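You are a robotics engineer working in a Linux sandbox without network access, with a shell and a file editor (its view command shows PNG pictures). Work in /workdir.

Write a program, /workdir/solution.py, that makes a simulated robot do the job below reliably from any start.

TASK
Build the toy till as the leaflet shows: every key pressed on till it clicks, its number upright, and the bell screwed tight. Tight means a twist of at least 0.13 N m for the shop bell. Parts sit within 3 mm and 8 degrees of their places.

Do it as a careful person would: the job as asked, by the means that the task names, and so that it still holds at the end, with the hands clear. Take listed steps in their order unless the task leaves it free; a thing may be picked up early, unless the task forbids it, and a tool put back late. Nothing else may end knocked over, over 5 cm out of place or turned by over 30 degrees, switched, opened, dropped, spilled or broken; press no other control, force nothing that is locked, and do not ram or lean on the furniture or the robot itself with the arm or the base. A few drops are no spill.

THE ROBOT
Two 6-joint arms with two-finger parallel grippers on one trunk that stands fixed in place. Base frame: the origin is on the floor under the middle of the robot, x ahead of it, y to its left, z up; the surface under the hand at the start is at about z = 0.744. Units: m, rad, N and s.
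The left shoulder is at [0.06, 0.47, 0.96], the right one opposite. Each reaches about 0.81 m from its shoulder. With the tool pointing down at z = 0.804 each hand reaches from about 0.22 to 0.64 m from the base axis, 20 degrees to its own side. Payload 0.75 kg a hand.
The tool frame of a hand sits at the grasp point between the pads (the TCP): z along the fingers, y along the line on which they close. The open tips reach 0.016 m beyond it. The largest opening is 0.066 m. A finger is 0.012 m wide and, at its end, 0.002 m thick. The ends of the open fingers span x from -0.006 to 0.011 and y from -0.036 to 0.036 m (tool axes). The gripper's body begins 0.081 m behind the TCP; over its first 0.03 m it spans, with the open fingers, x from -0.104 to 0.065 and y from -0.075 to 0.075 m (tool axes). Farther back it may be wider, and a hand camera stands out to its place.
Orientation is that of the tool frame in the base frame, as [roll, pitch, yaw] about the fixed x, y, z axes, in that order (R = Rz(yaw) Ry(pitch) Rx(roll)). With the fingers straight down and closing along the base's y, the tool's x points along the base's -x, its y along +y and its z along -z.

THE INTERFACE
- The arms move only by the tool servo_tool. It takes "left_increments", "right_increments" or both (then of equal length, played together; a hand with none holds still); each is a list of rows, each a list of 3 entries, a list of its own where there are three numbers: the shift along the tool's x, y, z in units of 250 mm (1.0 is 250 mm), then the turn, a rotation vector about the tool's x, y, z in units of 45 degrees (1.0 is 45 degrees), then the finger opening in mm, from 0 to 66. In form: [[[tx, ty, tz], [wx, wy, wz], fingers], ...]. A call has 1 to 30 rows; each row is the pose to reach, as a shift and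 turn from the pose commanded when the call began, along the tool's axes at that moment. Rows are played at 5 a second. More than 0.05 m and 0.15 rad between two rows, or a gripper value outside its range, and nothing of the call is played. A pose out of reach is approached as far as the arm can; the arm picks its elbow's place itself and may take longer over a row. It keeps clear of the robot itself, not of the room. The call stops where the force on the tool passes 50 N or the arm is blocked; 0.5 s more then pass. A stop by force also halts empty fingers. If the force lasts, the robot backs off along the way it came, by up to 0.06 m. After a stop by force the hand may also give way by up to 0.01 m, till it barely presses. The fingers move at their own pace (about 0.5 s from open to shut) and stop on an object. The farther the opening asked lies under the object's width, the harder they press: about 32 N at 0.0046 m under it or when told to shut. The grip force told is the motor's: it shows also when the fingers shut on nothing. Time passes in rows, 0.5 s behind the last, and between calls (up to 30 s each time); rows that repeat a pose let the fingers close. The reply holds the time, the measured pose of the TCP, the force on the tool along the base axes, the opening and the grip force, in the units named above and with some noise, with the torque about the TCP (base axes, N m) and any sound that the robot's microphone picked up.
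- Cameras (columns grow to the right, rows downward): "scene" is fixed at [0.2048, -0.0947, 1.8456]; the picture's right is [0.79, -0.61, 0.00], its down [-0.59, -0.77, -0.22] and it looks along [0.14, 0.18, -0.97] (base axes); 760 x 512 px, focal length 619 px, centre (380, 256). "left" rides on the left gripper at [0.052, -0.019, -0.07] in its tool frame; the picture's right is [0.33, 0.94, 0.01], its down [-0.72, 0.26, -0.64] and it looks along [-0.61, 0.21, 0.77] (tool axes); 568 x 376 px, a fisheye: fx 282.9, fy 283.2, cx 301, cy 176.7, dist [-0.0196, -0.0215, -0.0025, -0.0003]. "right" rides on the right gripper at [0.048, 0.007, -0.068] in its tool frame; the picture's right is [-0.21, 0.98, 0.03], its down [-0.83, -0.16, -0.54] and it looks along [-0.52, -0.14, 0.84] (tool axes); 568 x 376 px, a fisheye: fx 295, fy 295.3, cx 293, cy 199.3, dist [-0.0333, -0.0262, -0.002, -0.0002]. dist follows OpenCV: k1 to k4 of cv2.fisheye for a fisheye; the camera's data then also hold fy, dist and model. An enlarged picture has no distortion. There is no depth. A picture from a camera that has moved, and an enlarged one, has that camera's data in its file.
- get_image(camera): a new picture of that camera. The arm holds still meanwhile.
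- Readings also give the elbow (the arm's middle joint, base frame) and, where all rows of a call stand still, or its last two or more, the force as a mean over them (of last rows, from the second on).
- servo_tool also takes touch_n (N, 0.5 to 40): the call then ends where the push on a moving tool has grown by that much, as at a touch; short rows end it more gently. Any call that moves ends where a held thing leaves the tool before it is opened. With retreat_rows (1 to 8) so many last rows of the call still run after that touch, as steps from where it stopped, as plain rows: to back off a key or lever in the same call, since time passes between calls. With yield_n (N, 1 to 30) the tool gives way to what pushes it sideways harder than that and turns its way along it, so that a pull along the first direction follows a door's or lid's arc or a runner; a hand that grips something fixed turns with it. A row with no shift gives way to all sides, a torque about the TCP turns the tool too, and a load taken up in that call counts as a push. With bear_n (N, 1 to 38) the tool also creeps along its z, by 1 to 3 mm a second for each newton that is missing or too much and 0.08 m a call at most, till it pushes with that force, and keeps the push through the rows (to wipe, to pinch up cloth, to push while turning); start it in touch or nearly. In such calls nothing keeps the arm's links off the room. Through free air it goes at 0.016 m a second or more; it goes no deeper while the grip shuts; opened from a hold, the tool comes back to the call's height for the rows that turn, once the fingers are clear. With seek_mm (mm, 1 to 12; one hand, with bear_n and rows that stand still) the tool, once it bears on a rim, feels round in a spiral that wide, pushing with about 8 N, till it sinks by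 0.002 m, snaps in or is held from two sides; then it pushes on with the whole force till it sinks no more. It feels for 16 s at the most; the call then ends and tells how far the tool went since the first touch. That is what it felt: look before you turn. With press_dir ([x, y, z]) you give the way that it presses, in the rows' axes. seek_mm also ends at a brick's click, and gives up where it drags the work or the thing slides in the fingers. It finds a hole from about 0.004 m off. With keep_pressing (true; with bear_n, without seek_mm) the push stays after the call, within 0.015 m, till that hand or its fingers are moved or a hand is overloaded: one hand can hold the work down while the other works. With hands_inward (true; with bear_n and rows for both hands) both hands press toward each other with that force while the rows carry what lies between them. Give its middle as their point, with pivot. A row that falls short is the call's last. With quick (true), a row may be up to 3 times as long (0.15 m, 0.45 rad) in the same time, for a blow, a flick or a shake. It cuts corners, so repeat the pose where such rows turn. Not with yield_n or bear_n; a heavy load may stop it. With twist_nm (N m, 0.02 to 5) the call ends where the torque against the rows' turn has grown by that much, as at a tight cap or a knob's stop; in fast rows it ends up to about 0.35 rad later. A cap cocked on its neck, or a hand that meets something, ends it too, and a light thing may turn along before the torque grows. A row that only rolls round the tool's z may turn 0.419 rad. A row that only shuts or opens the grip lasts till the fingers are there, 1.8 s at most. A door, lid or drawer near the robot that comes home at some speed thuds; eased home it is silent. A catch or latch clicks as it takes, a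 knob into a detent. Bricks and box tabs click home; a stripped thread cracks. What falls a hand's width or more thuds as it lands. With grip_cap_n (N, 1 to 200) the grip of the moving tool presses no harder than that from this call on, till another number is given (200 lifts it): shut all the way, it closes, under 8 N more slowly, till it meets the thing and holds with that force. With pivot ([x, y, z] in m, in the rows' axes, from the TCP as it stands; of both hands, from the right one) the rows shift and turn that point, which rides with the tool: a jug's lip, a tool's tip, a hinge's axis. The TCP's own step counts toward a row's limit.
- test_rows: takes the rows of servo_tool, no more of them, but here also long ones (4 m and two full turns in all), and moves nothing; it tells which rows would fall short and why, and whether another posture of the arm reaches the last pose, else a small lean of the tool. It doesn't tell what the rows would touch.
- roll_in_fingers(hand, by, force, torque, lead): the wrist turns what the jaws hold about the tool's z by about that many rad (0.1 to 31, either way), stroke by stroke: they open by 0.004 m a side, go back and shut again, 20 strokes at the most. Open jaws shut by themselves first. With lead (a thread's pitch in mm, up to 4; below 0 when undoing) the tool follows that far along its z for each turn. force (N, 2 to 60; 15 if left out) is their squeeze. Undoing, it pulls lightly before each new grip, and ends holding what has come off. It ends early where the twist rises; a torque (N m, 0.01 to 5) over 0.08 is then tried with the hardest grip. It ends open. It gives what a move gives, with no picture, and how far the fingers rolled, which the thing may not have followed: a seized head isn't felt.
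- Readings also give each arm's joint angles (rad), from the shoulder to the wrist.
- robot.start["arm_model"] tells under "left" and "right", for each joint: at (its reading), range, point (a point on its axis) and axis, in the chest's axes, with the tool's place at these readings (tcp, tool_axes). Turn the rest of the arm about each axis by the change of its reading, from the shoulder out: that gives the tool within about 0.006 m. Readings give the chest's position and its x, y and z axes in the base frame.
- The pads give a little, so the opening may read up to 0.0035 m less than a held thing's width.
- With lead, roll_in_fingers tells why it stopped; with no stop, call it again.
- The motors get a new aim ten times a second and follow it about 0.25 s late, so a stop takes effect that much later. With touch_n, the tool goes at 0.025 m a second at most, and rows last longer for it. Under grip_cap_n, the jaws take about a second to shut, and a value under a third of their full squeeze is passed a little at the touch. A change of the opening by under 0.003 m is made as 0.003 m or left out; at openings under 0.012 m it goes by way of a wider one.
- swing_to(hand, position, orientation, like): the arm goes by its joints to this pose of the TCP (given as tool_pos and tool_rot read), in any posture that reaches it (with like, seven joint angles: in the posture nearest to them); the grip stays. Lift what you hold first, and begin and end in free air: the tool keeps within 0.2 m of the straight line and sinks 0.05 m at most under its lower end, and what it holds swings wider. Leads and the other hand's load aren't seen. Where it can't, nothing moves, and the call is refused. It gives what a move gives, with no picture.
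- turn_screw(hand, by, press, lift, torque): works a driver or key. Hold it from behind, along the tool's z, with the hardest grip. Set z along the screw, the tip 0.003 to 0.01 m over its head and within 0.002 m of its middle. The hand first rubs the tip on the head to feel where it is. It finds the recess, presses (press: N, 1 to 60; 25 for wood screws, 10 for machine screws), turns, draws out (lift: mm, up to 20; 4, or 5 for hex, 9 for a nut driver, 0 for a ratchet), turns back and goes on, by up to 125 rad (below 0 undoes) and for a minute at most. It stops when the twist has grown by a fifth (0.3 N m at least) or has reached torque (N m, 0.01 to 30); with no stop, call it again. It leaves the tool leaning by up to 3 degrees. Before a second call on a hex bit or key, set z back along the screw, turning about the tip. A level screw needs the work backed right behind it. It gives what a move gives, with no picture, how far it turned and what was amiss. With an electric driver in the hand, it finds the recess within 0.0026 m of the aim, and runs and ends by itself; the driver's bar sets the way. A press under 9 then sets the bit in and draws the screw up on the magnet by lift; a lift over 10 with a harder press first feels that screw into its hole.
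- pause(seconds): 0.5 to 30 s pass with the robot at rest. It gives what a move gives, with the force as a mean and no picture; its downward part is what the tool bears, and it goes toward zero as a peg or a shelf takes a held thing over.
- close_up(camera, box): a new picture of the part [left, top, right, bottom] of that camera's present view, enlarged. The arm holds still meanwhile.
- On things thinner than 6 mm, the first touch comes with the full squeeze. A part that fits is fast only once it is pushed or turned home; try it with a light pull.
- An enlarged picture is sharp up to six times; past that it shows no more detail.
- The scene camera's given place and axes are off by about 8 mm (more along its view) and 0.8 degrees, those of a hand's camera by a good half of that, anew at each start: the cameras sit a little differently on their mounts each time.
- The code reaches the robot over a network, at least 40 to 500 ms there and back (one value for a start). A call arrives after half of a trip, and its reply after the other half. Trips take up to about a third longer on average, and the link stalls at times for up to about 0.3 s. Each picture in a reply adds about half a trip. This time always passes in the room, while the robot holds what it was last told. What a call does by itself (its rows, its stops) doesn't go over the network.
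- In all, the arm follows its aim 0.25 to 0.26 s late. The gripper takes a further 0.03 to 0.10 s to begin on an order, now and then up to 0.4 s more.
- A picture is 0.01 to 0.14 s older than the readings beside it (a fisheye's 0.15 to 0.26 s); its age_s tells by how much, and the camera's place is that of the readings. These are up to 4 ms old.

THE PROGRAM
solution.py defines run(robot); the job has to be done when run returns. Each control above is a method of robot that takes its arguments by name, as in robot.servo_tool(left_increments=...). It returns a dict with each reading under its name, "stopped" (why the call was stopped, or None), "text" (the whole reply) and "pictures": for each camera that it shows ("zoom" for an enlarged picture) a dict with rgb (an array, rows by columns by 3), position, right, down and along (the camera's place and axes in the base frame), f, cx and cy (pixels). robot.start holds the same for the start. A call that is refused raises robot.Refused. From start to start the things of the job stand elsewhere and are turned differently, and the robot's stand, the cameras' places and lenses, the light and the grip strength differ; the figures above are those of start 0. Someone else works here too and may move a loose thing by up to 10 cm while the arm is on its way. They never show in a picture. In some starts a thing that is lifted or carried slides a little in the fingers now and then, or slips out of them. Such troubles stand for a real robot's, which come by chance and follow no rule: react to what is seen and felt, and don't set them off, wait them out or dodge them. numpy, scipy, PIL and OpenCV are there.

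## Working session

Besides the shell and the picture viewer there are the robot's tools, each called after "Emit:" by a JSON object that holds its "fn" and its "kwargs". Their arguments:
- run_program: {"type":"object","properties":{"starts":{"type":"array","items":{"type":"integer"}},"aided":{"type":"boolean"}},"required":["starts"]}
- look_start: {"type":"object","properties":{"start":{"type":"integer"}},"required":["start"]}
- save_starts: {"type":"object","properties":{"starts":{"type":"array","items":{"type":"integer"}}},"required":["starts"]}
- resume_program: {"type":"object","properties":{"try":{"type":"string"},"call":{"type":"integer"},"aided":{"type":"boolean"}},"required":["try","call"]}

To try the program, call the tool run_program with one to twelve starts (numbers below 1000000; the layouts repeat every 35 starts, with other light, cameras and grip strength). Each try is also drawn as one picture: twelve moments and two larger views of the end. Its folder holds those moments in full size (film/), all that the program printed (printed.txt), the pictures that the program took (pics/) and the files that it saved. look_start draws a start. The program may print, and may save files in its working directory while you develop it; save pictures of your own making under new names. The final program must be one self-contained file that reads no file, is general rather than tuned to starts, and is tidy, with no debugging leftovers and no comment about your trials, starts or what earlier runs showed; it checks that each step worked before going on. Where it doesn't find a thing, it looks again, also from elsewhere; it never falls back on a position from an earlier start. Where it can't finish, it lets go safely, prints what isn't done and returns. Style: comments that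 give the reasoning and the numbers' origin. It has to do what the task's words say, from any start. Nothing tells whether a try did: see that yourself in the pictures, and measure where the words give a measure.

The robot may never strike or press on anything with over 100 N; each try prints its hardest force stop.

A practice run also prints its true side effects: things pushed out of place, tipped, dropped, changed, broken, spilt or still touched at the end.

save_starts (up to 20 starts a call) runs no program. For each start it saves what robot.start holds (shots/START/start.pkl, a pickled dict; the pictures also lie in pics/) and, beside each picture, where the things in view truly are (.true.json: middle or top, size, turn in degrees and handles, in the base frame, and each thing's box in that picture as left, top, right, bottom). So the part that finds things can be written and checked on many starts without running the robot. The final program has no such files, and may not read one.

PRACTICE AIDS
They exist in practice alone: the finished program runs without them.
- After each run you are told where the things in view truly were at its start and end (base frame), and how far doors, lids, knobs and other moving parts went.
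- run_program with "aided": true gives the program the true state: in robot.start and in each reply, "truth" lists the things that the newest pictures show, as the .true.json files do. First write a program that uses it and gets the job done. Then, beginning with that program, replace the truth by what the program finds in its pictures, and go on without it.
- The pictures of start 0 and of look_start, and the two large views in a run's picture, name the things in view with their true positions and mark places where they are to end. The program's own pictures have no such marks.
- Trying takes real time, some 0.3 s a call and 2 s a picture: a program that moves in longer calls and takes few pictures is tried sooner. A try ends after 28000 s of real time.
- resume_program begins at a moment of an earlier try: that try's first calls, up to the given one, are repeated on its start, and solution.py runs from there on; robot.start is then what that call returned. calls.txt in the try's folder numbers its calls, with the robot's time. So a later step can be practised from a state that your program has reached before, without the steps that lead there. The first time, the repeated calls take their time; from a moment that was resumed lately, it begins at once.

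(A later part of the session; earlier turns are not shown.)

```bash
cd /workdir && cat src/j_build.py
```

```text
# ---------------------------------------------------------------- building

# How far (mm) each part goes from its first touch to where the hand leaves it.
DEPTHS = {**dict.fromkeys(STEMS, 10.2), **dict.fromkeys(SLOTS, 11.5), "drawer": 49.3, "bell": 7.6, "roll": 25, "post": 13, "display": 15.5}
# Aims (mm along and across the pads) for one attempt after another. Most seats guide a part in from 1.7 mm off, and
# how it sits is least sure along the pads. A round coin finds its own way along its slot, but has only 1 mm across it.
AIMS = [(0, 0), (0, 0), (2, 0), (-2, 0), (0, 1.5), (0, -1.5), (4, 0), (-4, 0)]
COIN_AIMS = [(0, across) for across in (0, 1, -1, 2, -2, 0.5, -0.5, 1.5, -1.5, 3, -3)]
PUSH_FITS = (*STEMS, "post", "display")
PRESSES = (10, 18, 27, 36)                           # N; push fits need up to 32
HOME = 1.6 * MM                                      # a part that stands out less is in place: about half of the 3 mm allowed
WOUND = -2.7                                         # a stroke on the bell turns the wrist from here to the opposite angle
TIGHT = 0.13                                         # N m, the twist asked for
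DOME = lathed("brown", [(17.3 * np.cos(a), 5.5 + 9.3 * np.sin(a)) for a in np.linspace(0, 1.4, 6)])


class Builder(Handler):
    """The leaflet's steps."""

    def way_out(self, part):
        return self.till.pose[:3, :3] @ (-Y if part.name == "drawer" else Z)

    def standing_out(self, arm):
        """How far the held part is out of its seat."""
        return (arm.tool @ arm.held - self.seat_of(arm.part))[:3, 3] @ self.way_out(arm.part)

    def entered(self, arm):
        """Whether the held part is far enough in to stay: half way; or, as the roll's forks are open, all but 5 mm."""
        return self.standing_out(arm) < (5 if arm.part.name == "roll" else DEPTHS[arm.part.name] / 2) * MM * self.scale

    def seat_tool(self, arm, out=0.0):
        """The tool's pose with the held part so far out of its seat."""
        return shifted(self.tool_for(arm, self.seat_of(arm.part), True), out * self.way_out(arm.part))

    def line_up(self, arm, depth, offset):
        """Brings the held part to 3 mm over its seat, measuring both with the one camera."""
        self.see_till(arm)
        self.see_held(arm)
        arm.check(arm.line(shifted(self.seat_tool(arm, depth + 3.5 * MM), offset), 0.05))
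        self.see_till(arm, 2 * MM)
        self.steer(arm, shifted(self.seat_tool(arm, depth + 3 * MM), offset), 0.9 * MM, Z, 4)

    def slide_in(self, arm, force):
        """Moves the held part into its seat and presses with this force. Tells how far it still stands out."""
        arm.check(arm.line(self.seat_tool(arm), 0.02, push=-force * Z))
        note("slide_in", arm.part.name, force, inv(self.seat_of(arm.part)) @ arm.tool @ arm.held)
        return self.standing_out(arm)

    def feed_drawer(self, arm):
        """Feeds the held drawer in as one does by hand, since its play (1 mm to each side, 2.5 mm overhead) is finer than the arm's aim.

        One corner goes in first, well inside the opening and sinking till it is on the sill. That corner is laid
        against its wall, and the drawer swings straight about it. Where it catches, the camera sees the light till go along.
        """
        drawer, depth = arm.part, DEPTHS["drawer"] * self.scale
        side = 1 if arm.near(self.seat_tool(arm))[5] > 0 else -1          # the way in which the wrist has room
        corner = np.array([75 * side, 56, 0]) * MM * self.scale

        def tool(aside, inward, up, yaw):
            R = Rz(side * yaw * DEG)
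            return self.seat_of(drawer) @ pose(corner - R @ corner + np.array([side * aside, inward - depth, up]) * MM, R) @ inv(arm.held)

        def goes(speed, *stops):
            """Moves by these stops (mm and degrees), and tells how far in the first and the other corner then are."""
            for stop in stops:
                arm.check(arm.line(tool(*stop), speed, learn=False))
            self.see_till(arm, 0.012)
            self.see_held(arm)
            note("feed", inv(self.seat_of(drawer)) @ arm.tool @ arm.held)
            corners = corner * [[1, 1, 1], [-1, 1, 1]]
            return (apply(inv(self.seat_of(drawer)) @ arm.tool @ arm.held, corners) - corners)[:, 1] / MM + depth

        self.travel(arm, tool(-4, -20, 3, 5))
        goes(0.03)
        for up in (2.5, 4, 0.5, 2.5):
            goes(0.03, (-4, -4, up, 5))
            self.steer(arm, tool(-4, -3, up, 5), 1.5 * MM, self.way_out(drawer))
            if (goes(0.005, (-4, 3, up, 5), (-4, 8, -3, 5))[0] > 3 and goes(0.012, (4, 7, 0, 5), (4, 10, 0, 0))[1] > 3
                    and goes(0.025, (0, 30, 0, 0))[0] > 18 and goes(0.025, (0, depth, 0, 0))[0] > depth / 2):
                return
            goes(0.04, (0, -6, 1, 2))
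        raise Trouble("the drawer doesn't go into the till")

    def enter(self, arm):
        """Lowers the held part into its seat. Where it meets the rim, aims again, at last a little to each side."""
        part = arm.part
        depth = DEPTHS[part.name] * MM * self.scale
        self.travel(arm, self.seat_tool(arm, depth + 0.022))
        for along, across in COIN_AIMS if part.name in SLOTS else AIMS:
            self.line_up(arm, depth, (along * np.cross(Z, arm.tool[:3, 1]) + across * arm.tool[:3, 1]) * MM)
            if depth / 2 < self.slide_in(arm, 2) < depth - 2 * MM:
                self.slide_in(arm, 8)
            if self.entered(arm):
                return
            arm.check(arm.line(raised(arm.tool, depth + 0.015 - self.standing_out(arm)), 0.05))
        raise Trouble(f"the {part} doesn't go into its seat")

    def place(self, part):
        """Takes a part to its seat, presses it in if it is a push fit, and lets go."""
        if part.name in ("drawer", "bell") and np.any(np.abs(step_to(self.site, self.till.pose)) > [0.025] * 3 + [0.2] * 3):
            self.bring_till()                        # it has been pushed off its site, and its stems are still free
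        if self.astray(part) and part.name not in SLOTS:           # how it leans isn't sure; on the table it rights itself
            self.fetch(part, park=True)
        arm = self.fetch(part)
        checkpoint(self, "held " + part.name)
        arm.heard = ""
        (self.feed_drawer if part.name == "drawer" else self.enter)(arm)
        for force in PRESSES if part.name in PUSH_FITS else ():
            if "snap" in arm.heard or (self.slide_in(arm, force) < MM and part.name not in STEMS):
                break
        # A key that hasn't clicked may have slid up in the fingers instead of down its stem.
        if part.name in STEMS and "snap" not in arm.heard and not (self.see_held(arm) and abs(self.standing_out(arm)) < 4 * MM):
            raise Trouble(f"the {part} is not on its stem")
        part.on = self.till
        self.let_go(arm, self.seat_of(part), 3 * MM)
        part.clicked = "snap" in arm.heard           # a key that the fingers held askew clicks only as they open

    def proud(self, arm, part):
        """How far a part on the till stands out of its place, the one way in which its seat leaves it free; infinite if it isn't seen."""
        self.see_till(arm)
        place, way = self.till.pose @ part.place, self.way_out(part)
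        pic = arm.look_at(apply(part.pose, part.middle), part.radius + 0.02)
        solids, others, outs = part.solids, self.hiding(pic, [part]), (0, 3, 6, 10)
        if part.name == "bell":                      # its skirt mirrors the deck, so only the dome shows
            solids, outs = [DOME.resized(self.scale)], (0, 2, 4, 6, 8)
        if part.name == "drawer":                    # and of the shut drawer, only the knob
            solids, outs = part.solids[3:4], range(0, 90, 4)
        tilt = 0.003 if part.name in STEMS else 0.02
        spread = 4 * MM * np.abs(way @ place[:3, :3]) + 0.3 * MM + X * 1.5 * MM * (part.name in ("roll", "drawer"))
        fit = max((fit_shape(pic, solids, inv(pic.pose) @ shifted(place, out * MM * way), belief([*spread, tilt, tilt, 0.03]),
                             0.7 * MM, others, 0.3 * MM) for out in outs), key=lambda f: f.share)
        note("proud", part.name, fit.share, inv(place) @ pic.pose @ fit.T)
        if fit.share < 0.7 or part.name in STEMS and norm((pic.pose @ fit.T - place)[:2, 3]) > 2 * MM:
            return np.inf
        part.pose = pic.pose @ fit.T
        return (part.pose - place)[:3, 3] @ way

    def measure(self, part):
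        """proud, from where the hand is or else from other sides; a doubtful case gets a second view."""
        outs = [self.proud(self.arms[self.busy], part)]
        for spin, side in ((0, 0), (70, 20), (-70, -20), (150, 0)):
            point = apply(part.pose, part.middle - Y * 0.06 * (part.name == "drawer"))
            arm = self.nearest_arm(point)
            if np.isfinite(outs).sum() < 1 + (HOME < min(outs) < 2 * HOME) and self.view_from(arm, point, 0.22, spin * DEG, side * DEG, 20 * DEG):
                outs.append(self.proud(arm, part))
        if np.isfinite(min(outs)) or part.clicked:   # where the camera fails, the click has to do
            return np.nan_to_num(min(outs), posinf=0)
        part.lose()
        raise Trouble(f"the {part} is not seen in its seat")

    def poke(self, part, point, poses):
        """The arm, and its tool's pose in the part's frame, that best has shut fingertips at a point of the part."""
        turned = [Rx(a * DEG) @ Ry(b * DEG) @ Rz(c * 90 * DEG) @ DOWN for a in range(-24, 33, 8) for b in range(-24, 25, 8) for c in range(4)]
        tools = np.array([pose(np.array(point) * MM * self.scale - R @ FINGERTIP, R) for R in turned])
        costs = np.array([self.holds(arm, part, np.array(poses), self.obstacles(part), True, (tools, np.full(len(tools), -LEEWAY)))[0].sum(0)
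                          for arm in self.arms.values()])
        k, best = np.unravel_index(costs.argmin(), costs.shape)
        note("poke", HANDS[k], costs.min(), tools[best])
        if np.isinf(costs.min()):
            raise Trouble(f"no hand reaches the {part}")
        arm = self.arms[HANDS[k]]
        return arm, inv(poses[0]) @ self.holds(arm, part, poses[0][None], [], True, (tools[best][None], np.zeros(1)))[1][0, 0]

    def push_home(self, part, force):
        """Pushes with shut fingertips: on the drawer's knob till the till itself gives way by some mm; else on the part's top."""
        drawer = part.name == "drawer"
        point = (0, -82, 12) if drawer else (0, 0, part.points[:, 2].max() / MM / self.scale)
        arm, tool = self.poke(part, point, [part.pose, self.till.pose @ part.place])
        before = 0.012 * self.way_out(part)
        arm.opening, arm.heard = OPEN, ""
        self.travel(arm, shifted(part.pose @ tool, before + 0.04 * Z))
        self.see_till(arm)
        arm.grip(0)
        arm.check(arm.line(shifted(part.pose @ tool, before), 0.06))
        home = self.till.pose @ part.place @ tool
        if drawer:
            arm.check(arm.line(shifted(home, -0.4 * before), 0.03, learn=False))
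        else:
            arm.check(arm.line(home, 0.02, push=-force * Z))
        arm.check(arm.line(shifted(arm.tool, before), 0.05))
        part.clicked |= "snap" in arm.heard
        arm.rise(HOVER)
        arm.grip(OPEN)

    @staticmethod
    def bear(arm, force):
        """Presses down with about this force from where the tool is; with 0, rests there. The wrist keeps its twist."""
        beyond = arm.beyond(-force * Z)
        aim = arm.q + arm.lead(arm.q, np.clip(beyond / 0.002, -1, 1)) + beyond
        arm.check(arm.play([np.r_[aim[:5], arm.aim[5]]] * 2))

    @staticmethod
    def twist(arm, by, step, **options):
        """Rolls the wrist clockwise, so much a row. Tells why it was stopped, if it was, and the twist then read."""
        stopped = arm.play([arm.aim + np.eye(6)[5] * angle for angle in np.r_[np.arange(step, by, step), by, by]], **options)
        return stopped, arm.reply[arm.hand + "_wrist_torque"][2]

    def stroke(self, arm, idle):
        """Turns the gripped bell through the wrist's range, noting the idle twists. Tells whether it met its seat."""
        self.bear(arm, 4)
        for _ in range(6):
            stopped, twist = self.twist(arm, -WOUND / 3, 0.1, twist_nm=0.12)
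            if stopped or twist > np.median(idle) + 0.12 or arm.gap < arm.span - 2.5 * MM:
                return True
            idle.append(twist)
        return False

    def tighten(self, arm, idle):
        """Twists the seated bell on by small steps, bearing down so that the till's feet hold. Tells the twist reached.

        At 20 N m a rad, a step adds 0.1 N m at the most. A reading is good to 0.04 N m, so the twist is taken
        well past the one asked for; where the pads slip before that, many readings are averaged.
        """
        self.bear(arm, 6)
        twists = [0.0] * 3
        while np.mean(twists[-4:]) < TIGHT + 0.07:
            if len(twists) > 100 or arm.gap < arm.span - 2.5 * MM:
                return np.mean(twists[-20:])
            twists.append(self.twist(arm, 0.005, 0.005)[1] - idle)
            note("tighten", [twists[-1] + idle], idle)
        return np.mean(twists[-4:])

    def screw_bell(self, bell):
        """Screws the bell down, stroke by stroke. The twist read while it runs freely is the wrist's own friction."""
        self.measure(bell)
        costs, tools = zip(*[self.holds(arm, bell, self.seat_of(bell)[None], [], True) for arm in self.arms.values()])
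        k, _, best = np.unravel_index(np.argmin(costs), np.shape(costs))
        if np.isinf(np.min(costs)):
            raise Trouble("no hand reaches the bell")
        arm, grasp, idle = self.arms[HANDS[k]], inv(self.seat_of(bell)) @ tools[k][0, best], [0.1]

        def wound_back(height):
            upright = levelled(self.till.pose @ bell.place, (self.till.pose @ bell.place)[2, 3] + height)
            return arm.chain.fk(np.r_[arm.near(upright @ grasp)[:5], WOUND])

        arm.opening = bell.widths[0] + 0.014
        self.travel(arm, wound_back(0.03))
        for _ in range(12):                          # the thread has four turns, which take five strokes
            height = self.proud(arm, bell)
            if np.isinf(height):
                raise Trouble("the bell is not seen on its stud")
            arm.check(arm.line(wound_back(height), 0.05))
            self.steer(arm, wound_back(height), 0.8 * MM)
            arm.check(arm.grip(0, 2))
            arm.span = bell.widths[0] - 2 * MM       # the pads give that much; a smaller gap means that they are slipping off
            twist = self.stroke(arm, idle) and self.tighten(arm, np.median(idle))
            self.bear(arm, 0)
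            arm.grip(bell.widths[0] + 0.014, 2)
            if twist > TIGHT + 0.015:
                arm.rise(HOVER)
                if self.measure(bell) > HOME:
                    raise Trouble("the bell binds before it is down")
                bell.clicked = True
                return print(f"bell: tightened with {twist:.2f} N m")
            if not arm.aim_known:
                arm.rise(0.03)
                self.travel(arm, wound_back(0.03))
            arm.check(arm.follow([[np.r_[arm.angles[:5], WOUND]]]))
        raise Trouble("the bell doesn't get tight")

    def fit(self, part):
        """One step of the leaflet, from whatever state an earlier attempt has left."""
        if part.on is not self.till:
            self.place(part)
        if part.name == "bell" and not part.clicked:
            self.screw_bell(part)
        home = HOME * (2 if part.name in (*SLOTS, "roll") else 1)         # these have play, which makes them seem higher
        for force in (*PRESSES[1:], None):
            out = self.measure(part)
            # Once a part has been pushed as hard as any needs, a missed click or 1 mm of error in the measure doesn't count.
            if out < home and (part.clicked or part.name not in STEMS) or out < home + MM * (part.name not in STEMS) and not force:
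                part.pose = self.till.pose @ part.place if part.name in PUSH_FITS else part.pose
                return
            if force:
                self.push_home(part, force if part.name in PUSH_FITS else 3)
        raise Trouble(f"the {part} stands out of its place")

    def inspect(self, part):
        point = apply(part.pose, part.middle - Y * 0.06 * (part.name == "drawer"))
        self.view_from(self.nearest_arm(point), point, 0.22, 0, 0, 20 * DEG)
        self.fit(part)

    def persist(self, step, *arguments):
        """Does a step; after a trouble, sorts things out and tries again, unless the troubles keep coming."""
        troubles = []
        while True:
            try:
                if troubles:
                    self.recover()
                return step(*arguments)
            except (Trouble, self.robot.Refused) as trouble:
                note("TROUBLE", trouble)
                troubles.append(str(trouble))
                if troubles.count(troubles[-1]) == 6 or len(troubles) == 14:
                    raise
                print(trouble)

    def build(self):
        self.measure_up()
        self.survey()
        self.persist(self.bring_till)
        for part in self.pieces:
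            checkpoint(self, "before " + part.name)
            self.persist(self.fit, part)
            part.done = True
        checkpoint(self, "built")
        for part in self.pieces:                     # what has no catch may have been knocked since it went in
            if not part.clicked:
                part.done = False
                self.persist(self.inspect, part)
                part.done = True

    def retire(self):
        """Lays down what is still held, and folds both arms away."""
        for arm in sorted(self.arms.values(), key=lambda a: a.hand != self.busy):
            try:
                if arm.part:
                    self.recover()
                if arm.hand == self.busy:
                    arm.grip(max(arm.opening, arm.gap + LEEWAY))
                    self.travel(arm, arm.chain.fk(REST))
            except (Trouble, self.robot.Refused) as trouble:
                print(trouble)


def run(robot):
    builder = Builder(robot)
    try:
        builder.build()
        print("The till is built.")
    except (Trouble, robot.Refused) as trouble:
        print(f"Stopped: {trouble}. Not done:", ", ".join(str(part) for part in builder.pieces if not part.done) or "all of it")
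    finally:
        builder.retire()
```

```bash
cd /workdir && cat src/i_hand.py
```

```text
# ---------------------------------------------------------------- taking and setting down

HOVER = 0.05                                         # over a grasp; the post's top is 36 mm over the fingertips
CARRY = 0.045                                        # a part is carried this high, which clears all others but the post
WEIGHTS = {"till": 5.0, "drawer": 1.5}               # N, by the arm's sag under them; the other parts weigh next to nothing


class Handler(Planner):
    """Takes parts up and sets them down, looking before and after."""

    def see_again(self, arm, part):
        """Looks whether a part still lies as it did, within a few mm, and notes how it lies now."""
        was, rack = part.pose, self.parts["rack"]
        if part.on is rack:
            pic = arm.look(apply(rack.pose, rack.points * [1.2, 1.8, 3]))
            others = self.hiding(pic, [rack] + [coin for coin in self.pieces if coin.on is rack])
            T, share = settle_lying(pic, rack, rack.pose, others, 8 * MM)
            if share > 0.6:
                self.put(rack, T)
            score, T = next(((s, P) for coin, s, P in coins_in_rack(pic, self.parts, T, others) if coin is part), (0, None))
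        else:
            pic = arm.look_at(apply(was, part.middle), part.radius + 0.02)
            others = self.hiding(pic, [part])
            score, T = judge(pic, part, *settle_lying(pic, part, was, others, 8 * MM, self.astray(part)), others, True)
        note("see_again", part.name, score, T if T is None else step_to(was, T) * 1e3)
        if score == 0:
            self.find(part, was[:3, 3])
            track = np.vstack([apply(P, 1.2 * part.points) for P in (was, part.pose)])      # it may have shoved others on its way
            for other in self.pieces:
                if other is not part and other.on is None and other.pose is not None and overlap(track, apply(other.pose, other.points)):
                    self.find(other, other.pose[:3, 3])
            return False
        part.pose = T
        return np.all(np.abs(step_to(was, T)) < [6 * MM] * 3 + [0.15] * 3)

    def check_on(self, part):
        arm = self.nearest_arm(part.pose[:3, 3])
        if self.view_from(arm, part.pose[:3, 3], 0.24):
            self.see_again(arm, part)

    def see_till(self, arm, reach=8 * MM):
        """Measures the till from where the hand is."""
        till = self.till
        pic = arm.look(apply(till.pose, TILL[0].points * self.scale * 1.15))
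        others = self.hiding(pic, [till] + [part for part in self.pieces if part.on is till]) + self.in_hand(arm)
        solids, level = self.built(pic), levelled(till.pose, till.pose[2, 3])
        T, share = settle(pic, solids, level, others, reach)
        if share < 0.75:
            T, share = max((T, share), settle(pic, solids, level, others, 0.025), key=lambda f: f[1])
        note("see_till", share, step_to(till.pose, T) * 1e3)
        if share < (0.5 if norm((T - level)[:3, 3]) < 3 * MM else 0.6):
            raise Trouble("the till is not seen where it was")
        self.put(till, T)

    @staticmethod
    def in_hand(arm):
        return [(arm.part.solids, inv(arm.chain.mount) @ arm.held)] if arm.part else []

    def see_held(self, arm):
        """Measures how the part sits in the fingers, and tells whether it was seen there.

        Flat between the pads it is taken to slide, not to swivel: given that freedom, an outline settles on a bevel's inner edges.
        """
        part, mount = arm.part, arm.chain.mount
        if not arm.holding:
            raise Trouble(f"the {part} has slipped out of the fingers")
        if part.name == "bell":                      # it mirrors the fingers, and shows no outline between them
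            return False
        pic = arm.look(apply(arm.tool @ arm.held, part.middle + (part.points - part.middle) * (1 + 0.012 / part.radius)))
        ray = unit((apply(arm.held, part.middle) - mount[:3, 3]) * [1, 0, 1])

        def fitted(reach, depth):
            held = shifted(arm.held, depth * ray)
            prior = belief([4 * MM, 0.2 * MM, 2 * MM, 0.005, 0.003, 0.005], held)
            rough = fit_shape(pic, part.solids, inv(mount) @ held, prior, reach, pic.fingers, reach / 14)
            return fit_shape(pic, part.solids, rough.T, prior, MM, pic.fingers, 0.2 * MM)

        best = fitted(4 * MM, 0)
        if best.share < 0.85:                        # it may have slid farther; that has to fit clearly better
            rival = max(fitted(3 * MM, -3 * MM), fitted(3 * MM, 3 * MM), fitted(9 * MM, 0), key=lambda f: f.share)
            best = rival if rival.share > max(best.share + 0.12, 0.8) else best
        note("see_held", part.name, best.share, arm.gap * 1e3, best.share and step_to(np.eye(4), mount @ best.T @ inv(arm.held)) * 1e3)
        if best.share > 0.55:
            arm.held = mount @ best.T
        return best.share > 0.7

    def steer(self, arm, T, within, way=Z, tries=3):
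        """Trims the tool till the fingertips are near where T has them, and tells how near; along way, a third counts.

        Each order lands about 1 mm off at random, so this is a matter of trying again.
        """
        for k in range(tries + 1):
            miss = apply(T, FINGERTIP) - apply(arm.tool, FINGERTIP)
            off = norm(miss - 2 / 3 * (miss @ way) * way)
            if off < within or k == tries:
                note("steer", k, miss * 1e3)
                return off
            arm.trim(T)

    def take(self, arm, part, width, tool):
        """From the hover over a part: down, with the fingers as wide as its neighbours allow, and grip."""
        ways = width + 2 * LEEWAY * np.array([2.4, 2, 1.5, 1])
        free = self.crowding(arm, np.array([tool] * 3), ways[:3] + 4 * MM, self.obstacles(part)[:1]) == 0
        arm.grip(ways[np.argmax([*free, True])])
        part.tried.append(tool)
        arm.check(arm.line(raised(tool, 0.5 * MM), 0.08))
        if self.steer(arm, tool, 2 * MM, tool[:3, 1]) > 6 * MM:
            raise Trouble(f"the fingers don't get down beside the {part}")
        arm.check(arm.grip(0, 2))
        note("grip", part.name, arm.gap * 1e3, width * 1e3, arm.reply[arm.hand + "_grip_force"])
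        if abs(arm.gap - width) > min(4.5 * MM, 0.7 * width):
            raise Trouble(f"the fingers shut to {arm.gap / MM:.1f} mm on the {part}")
        part.tried.pop()
        grasps = (part.twins[:, None] @ part.grasps).reshape(-1, 4, 4)
        found = inv(part.pose) @ arm.tool
        grasp = grasps[np.argmin(np.sum((grasps - found) ** 2 * [1, 1, 1, 1e3], (1, 2)))]
        arm.part, arm.held = part, inv(nudge(grasp, step_to(grasp, found) * [1, 0, 1, 0, 1, 0]))
        arm.span, arm.origin, arm.load = arm.gap, part.pose, WEIGHTS.get(part.name, 0.0)
        part.pose = part.on = None

    def let_go(self, arm, T, leeway=LEEWAY):
        """Opens the fingers a little, with the part at rest at pose T, and draws the hand up.

        A light part can cling to a pad. Shutting the fingers over it tells; then it is pressed down and let go again.
        """
        part, tool, arm.load = arm.part, arm.tool, 0.0
        for _ in range(3):
            arm.grip(arm.span + 2 * leeway + MM, 2)
            part.pose, arm.part = T, None
            arm.rise(HOVER, 0.1)
            arm.grip(0)
            if arm.gap < 2 * MM:
                return arm.check(arm.grip(OPEN))
            part.pose, arm.part = None, part
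            arm.check(arm.line(raised(tool, -2 * MM), 0.04, learn=False))
        part.on = None
        raise Trouble(f"the {part} clings to the fingers")

    def tool_for(self, arm, T, seating=False):
        """The tool's pose that has the held part at pose T, or at a twin of it."""
        cost, tools = self.holds(arm, arm.part, T[None], self.obstacles(arm.part, 10.0), seating,
                                 (inv(arm.held)[None], np.array([arm.gap])))
        if np.isinf(cost[0, 0]):
            raise Trouble(f"the {arm.part} has turned in the fingers")
        return tools[0, 0]

    def set_down(self, arm, T):
        """Lays the held part at pose T, unless the camera sees or the hand feels that something has been put there."""
        part = arm.part
        self.travel(arm, raised(self.tool_for(arm, T), CARRY))
        self.see_held(arm)
        ground = np.vstack([np.r_[T[:2, 3], self.table] + circle(share * (part.radius + 0.012), 0) for share in (0.3, 0.7, 1)])
        view = Overview(arm.look_at(ground.mean(0), part.radius + 0.06), self.table)
        coloured = (view.tints != GREY) & ~view.covered(self.hiding(view.pic, ()) + self.in_hand(arm), 4)
        note("set_down", view.shows(coloured, ground).mean())
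        if T is arm.origin or view.shows(coloured, ground).mean() < 0.08:
            arm.load = 0.0                           # the table is to bear it
            arm.line(self.tool_for(arm, T), 0.05, learn=False)
            note("down", (arm.tool @ arm.held - T)[:3, 3] * 1e3)
            if T is arm.origin or (arm.tool @ arm.held - T)[2, 3] < 7 * MM:
                return self.let_go(arm, T)
        self.floor = stamp(np.uint8(self.floor), ground, 0) > 0
        raise Trouble(f"something lies where the {part} was to be set down")

    def put_aside(self, arm):
        """Lays the held part on free table: back where it lay; else upright if the hand can; else as it hangs in the fingers."""
        part, grasp = arm.part, (inv(arm.held)[None], np.array([arm.gap]))
        obstacles = self.obstacles(part, 10.0)
        for R in [None] * (part.name not in SLOTS) + [part.rests[0][0][:3, :3], (arm.tool @ arm.held)[:3, :3]]:
            poses = arm.origin[None] if R is None else self.lying(part, R)
            cost = self.holds(arm, part, poses, obstacles, grasps=grasp)[0][:, 0] if len(poses) else [np.inf]
            if np.min(cost) < 10:
                return self.set_down(arm, arm.origin if R is None else poses[np.argmin(cost)])
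        self.set_down(arm, arm.origin)

    def fetch(self, part, park=False):
        """Gets the part into a hand that can seat it; or, to park it, onto free table."""
        for _ in range(8):
            arm, width, tool, stopover = self.plan(part, park)
            grasp, arm.opening = inv(part.pose) @ tool, OPEN
            self.travel(arm, raised(tool, HOVER))
            if self.see_again(arm, part):
                self.take(arm, part, width, part.pose @ grasp)
                arm.rise(CARRY)
                self.see_held(arm)
                if stopover is None:
                    return arm
                self.set_down(arm, stopover)
                if park:
                    return arm
        raise Trouble(f"the {part} could not be taken")

    def in_the_way(self, part):
        """Whether a part lies on the till's site; or on its way there, unless it can't be moved and the till must go over it."""
        points = apply(part.pose, part.points)
        return overlap(self.footprint(self.site, 0.01, part), points) or overlap(self.swept(), points) and self.movable(part)

    def clear_site(self):
        """Parks what lies on the till's site; then makes sure that nothing near it has been moved onto it meanwhile."""
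        for _ in range(3):
            for part in sorted(filter(self.in_the_way, self.pieces), key=lambda p: -p.pose[1, 3]):
                self.fetch(part, park=True)
            for part in sorted(self.pieces, key=lambda p: p.pose[1, 3]):
                if overlap(self.footprint(self.site, 0.1), apply(part.pose, part.points)):
                    self.check_on(part)
            if not any(map(self.in_the_way, self.pieces)):
                return
        raise Trouble("the till's site can't be cleared")

    def carries(self, arm, route, obstacles):
        """For each grasp, the costs of carrying the till from the start of a route to each of its poses, and from each to its end."""
        till = self.till
        tips = till.grasps[:, :3, 3] + till.grasps[:, :3, :3] @ FINGERTIP
        cost, tools = self.holds(arm, till, route, obstacles)
        cost += 30 * norm(tips[:, :2] * (1 - np.abs(till.grasps[:, :2, 1])))             # off its middle, it would swivel between the pads
        # A stretched arm barely lifts the till. Leaning the tool brings the wrist, 0.2 m behind it, nearer the shoulder.
        cost += (np.maximum(norm(tools[..., :2, 3] - 0.2 * tools[..., :2, 2] - arm.chain.shoulder[:2]) - 0.48, 0) / 0.04) ** 2
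        some = np.isfinite(cost).any(0)
        own = [(cv2.dilate(self.heights(self.pieces), disc(2 * MM)), np.inf)]             # a leaning hand may meet the till itself
        cost[:, some] += self.crowding(arm, till.pose @ till.grasps[some], till.widths[some] + 4 * LEEWAY, own)
        angles = arm.chain.ik_many((route[:, None] @ till.grasps).reshape(-1, 4, 4))[0].reshape(*cost.shape, 6)
        breaks = np.cumsum(np.isinf(cost) | (np.abs(np.diff(angles, axis=0, prepend=angles[:1])).max(2) > 0.7), 0)
        return np.where(breaks == 0, cost[0] + cost, np.inf), np.where(breaks == breaks[-1], cost + cost[-1], np.inf)

    def till_move(self, sites, prices):
        """Settles on one of these sites and on the route there, on which the till may be set down once for a fresh grasp.

        Gives the first leg: the arm, its grasp's number, and the till's poses.
        """
        till, obstacles, arms, least = self.till, self.obstacles(self.till), list(self.arms.values()), np.inf
        no_room = ~self.floor | (self.heights([till, *filter(self.movable, self.pieces)]) > self.table + MM)
        ground = np.vstack([share * edge_points(till.solids[:1]) for share in np.linspace(0.2, 1.1, 7)])
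        for site, price in zip(sites, prices):
            if price >= least:
                break
            shift, angle = (site - till.pose)[:3, 3], yaw_of(site @ inv(till.pose))
            route = np.array([pose(till.pose[:3, 3] + s * shift, Rz(s * s * angle) @ till.pose[:3, :3]) for s in np.linspace(0, 1, 13)])
            there, onward = np.stack([self.carries(arm, route, obstacles) for arm in arms], 1)
            stops = [np.inf if no_room[cells_of(apply(T, ground))].any() else 2 * REGRASP for T in route[1:-1]]
            totals = price + there + np.r_[np.inf, stops + onward.min((0, 2))[1:-1], 0][:, None]
            if totals.min() < least:
                a, stop, k = np.unravel_index(totals.argmin(), totals.shape)
                least, self.site, self.route = totals.min(), site, route
        if np.isinf(least):
            self.site = None
            raise Trouble("no hand can carry the till")
        note("till_move", least, arms[a].hand, till.grasps[k], self.site, stop)
        return arms[a], k, self.route[:stop + 1]

    def carry_till(self, arm, k, route):
        """Carries the till along a route by a key's stem."""
        till = self.till
        grasp, arm.opening = till.grasps[k], OPEN
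        self.travel(arm, raised(till.pose @ grasp, HOVER))
        self.see_till(arm)
        passed = np.maximum(self.heights([till]), self.clutter)[stamp(np.zeros(GRID, np.uint8), self.swept(), 1) > 0]
        lift = np.clip(passed.max() - self.table + 0.025, 0.04, 0.085)
        way = [arm.near(raised(T @ grasp, lift)) for T in route]
        self.take(arm, till, till.widths[k], till.pose @ grasp)
        # So loaded, the joints' friction alone can read as enough force for a stop; then the way is taken up again.
        for _ in range(4):
            if not arm.follow([way[:1], way], 0.05) or not arm.holding:
                break
            way = way[np.argmin(norm(way - arm.angles)):]
        arm.load = 0.0
        if not arm.holding or norm((arm.tool - route[-1] @ grasp)[:2, 3]) > 0.03:
            raise Trouble("the till could not be carried to its site")
        arm.check(arm.line(route[-1] @ grasp, 0.04, learn=False))
        self.let_go(arm, route[-1])
        self.see_till(arm, 0.02)

    def bring_till(self):
        """Clears a site that both hands reach, and brings the till there."""
        if self.site is None:
            self.till_move(*self.sites())
        for _ in range(3):
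            leg = self.till_move([self.site], [0])
            self.clear_site()
            checkpoint(self, "parked")
            self.carry_till(*leg)
            if np.all(np.abs(step_to(self.site, self.till.pose)) < [0.015] * 3 + [0.15] * 3):
                self.site, self.route = self.till.pose, [self.till.pose]
                return
        raise Trouble("the till has not come to its site")

    def recover(self):
        """After a trouble: empties the hands, draws them up, and finds out anew where the things near them are."""
        spot = self.arms[self.busy].tool[:3, 3]
        for arm in sorted(self.arms.values(), key=lambda a: a.hand != self.busy):
            if arm.part is self.till:
                T, arm.load = levelled(arm.tool @ arm.held, self.table), 0.0
                if arm.holding:
                    arm.follow([[arm.near(T @ inv(arm.held))]], 0.04, False)
                self.let_go(arm, T)
            elif arm.holding:
                arm.part.tried.append(arm.tool)
                self.withdraw(arm)
                self.see_held(arm)
                self.put_aside(arm)
            elif arm.hand == self.busy:
                arm.part, arm.load = None, 0.0
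                arm.grip(max(arm.opening, arm.gap + LEEWAY))
                arm.rise(HOVER * (arm.tool[2, 3] < self.table + 0.2))
        self.find_till_again()
        for part in self.pieces:
            if part.pose is None:
                self.find(part, spot)
            elif part.on is None and norm((part.pose[:3, 3] - spot)[:2]) < part.radius + 0.13:
                self.check_on(part)

    def withdraw(self, arm):
        """Draws the held part out of its seat, if it is in it."""
        x, y, z = (inv(self.seat_of(arm.part)) @ arm.tool @ arm.held)[:3, 3]
        if arm.part.name == "drawer" and abs(x) < 0.02 and y > -0.07 and z < 0.01:
            arm.check(arm.line(shifted(arm.tool, (-0.075 - y) * self.till.pose[:3, 1]), 0.04, learn=False))
        arm.rise(0.03)
```

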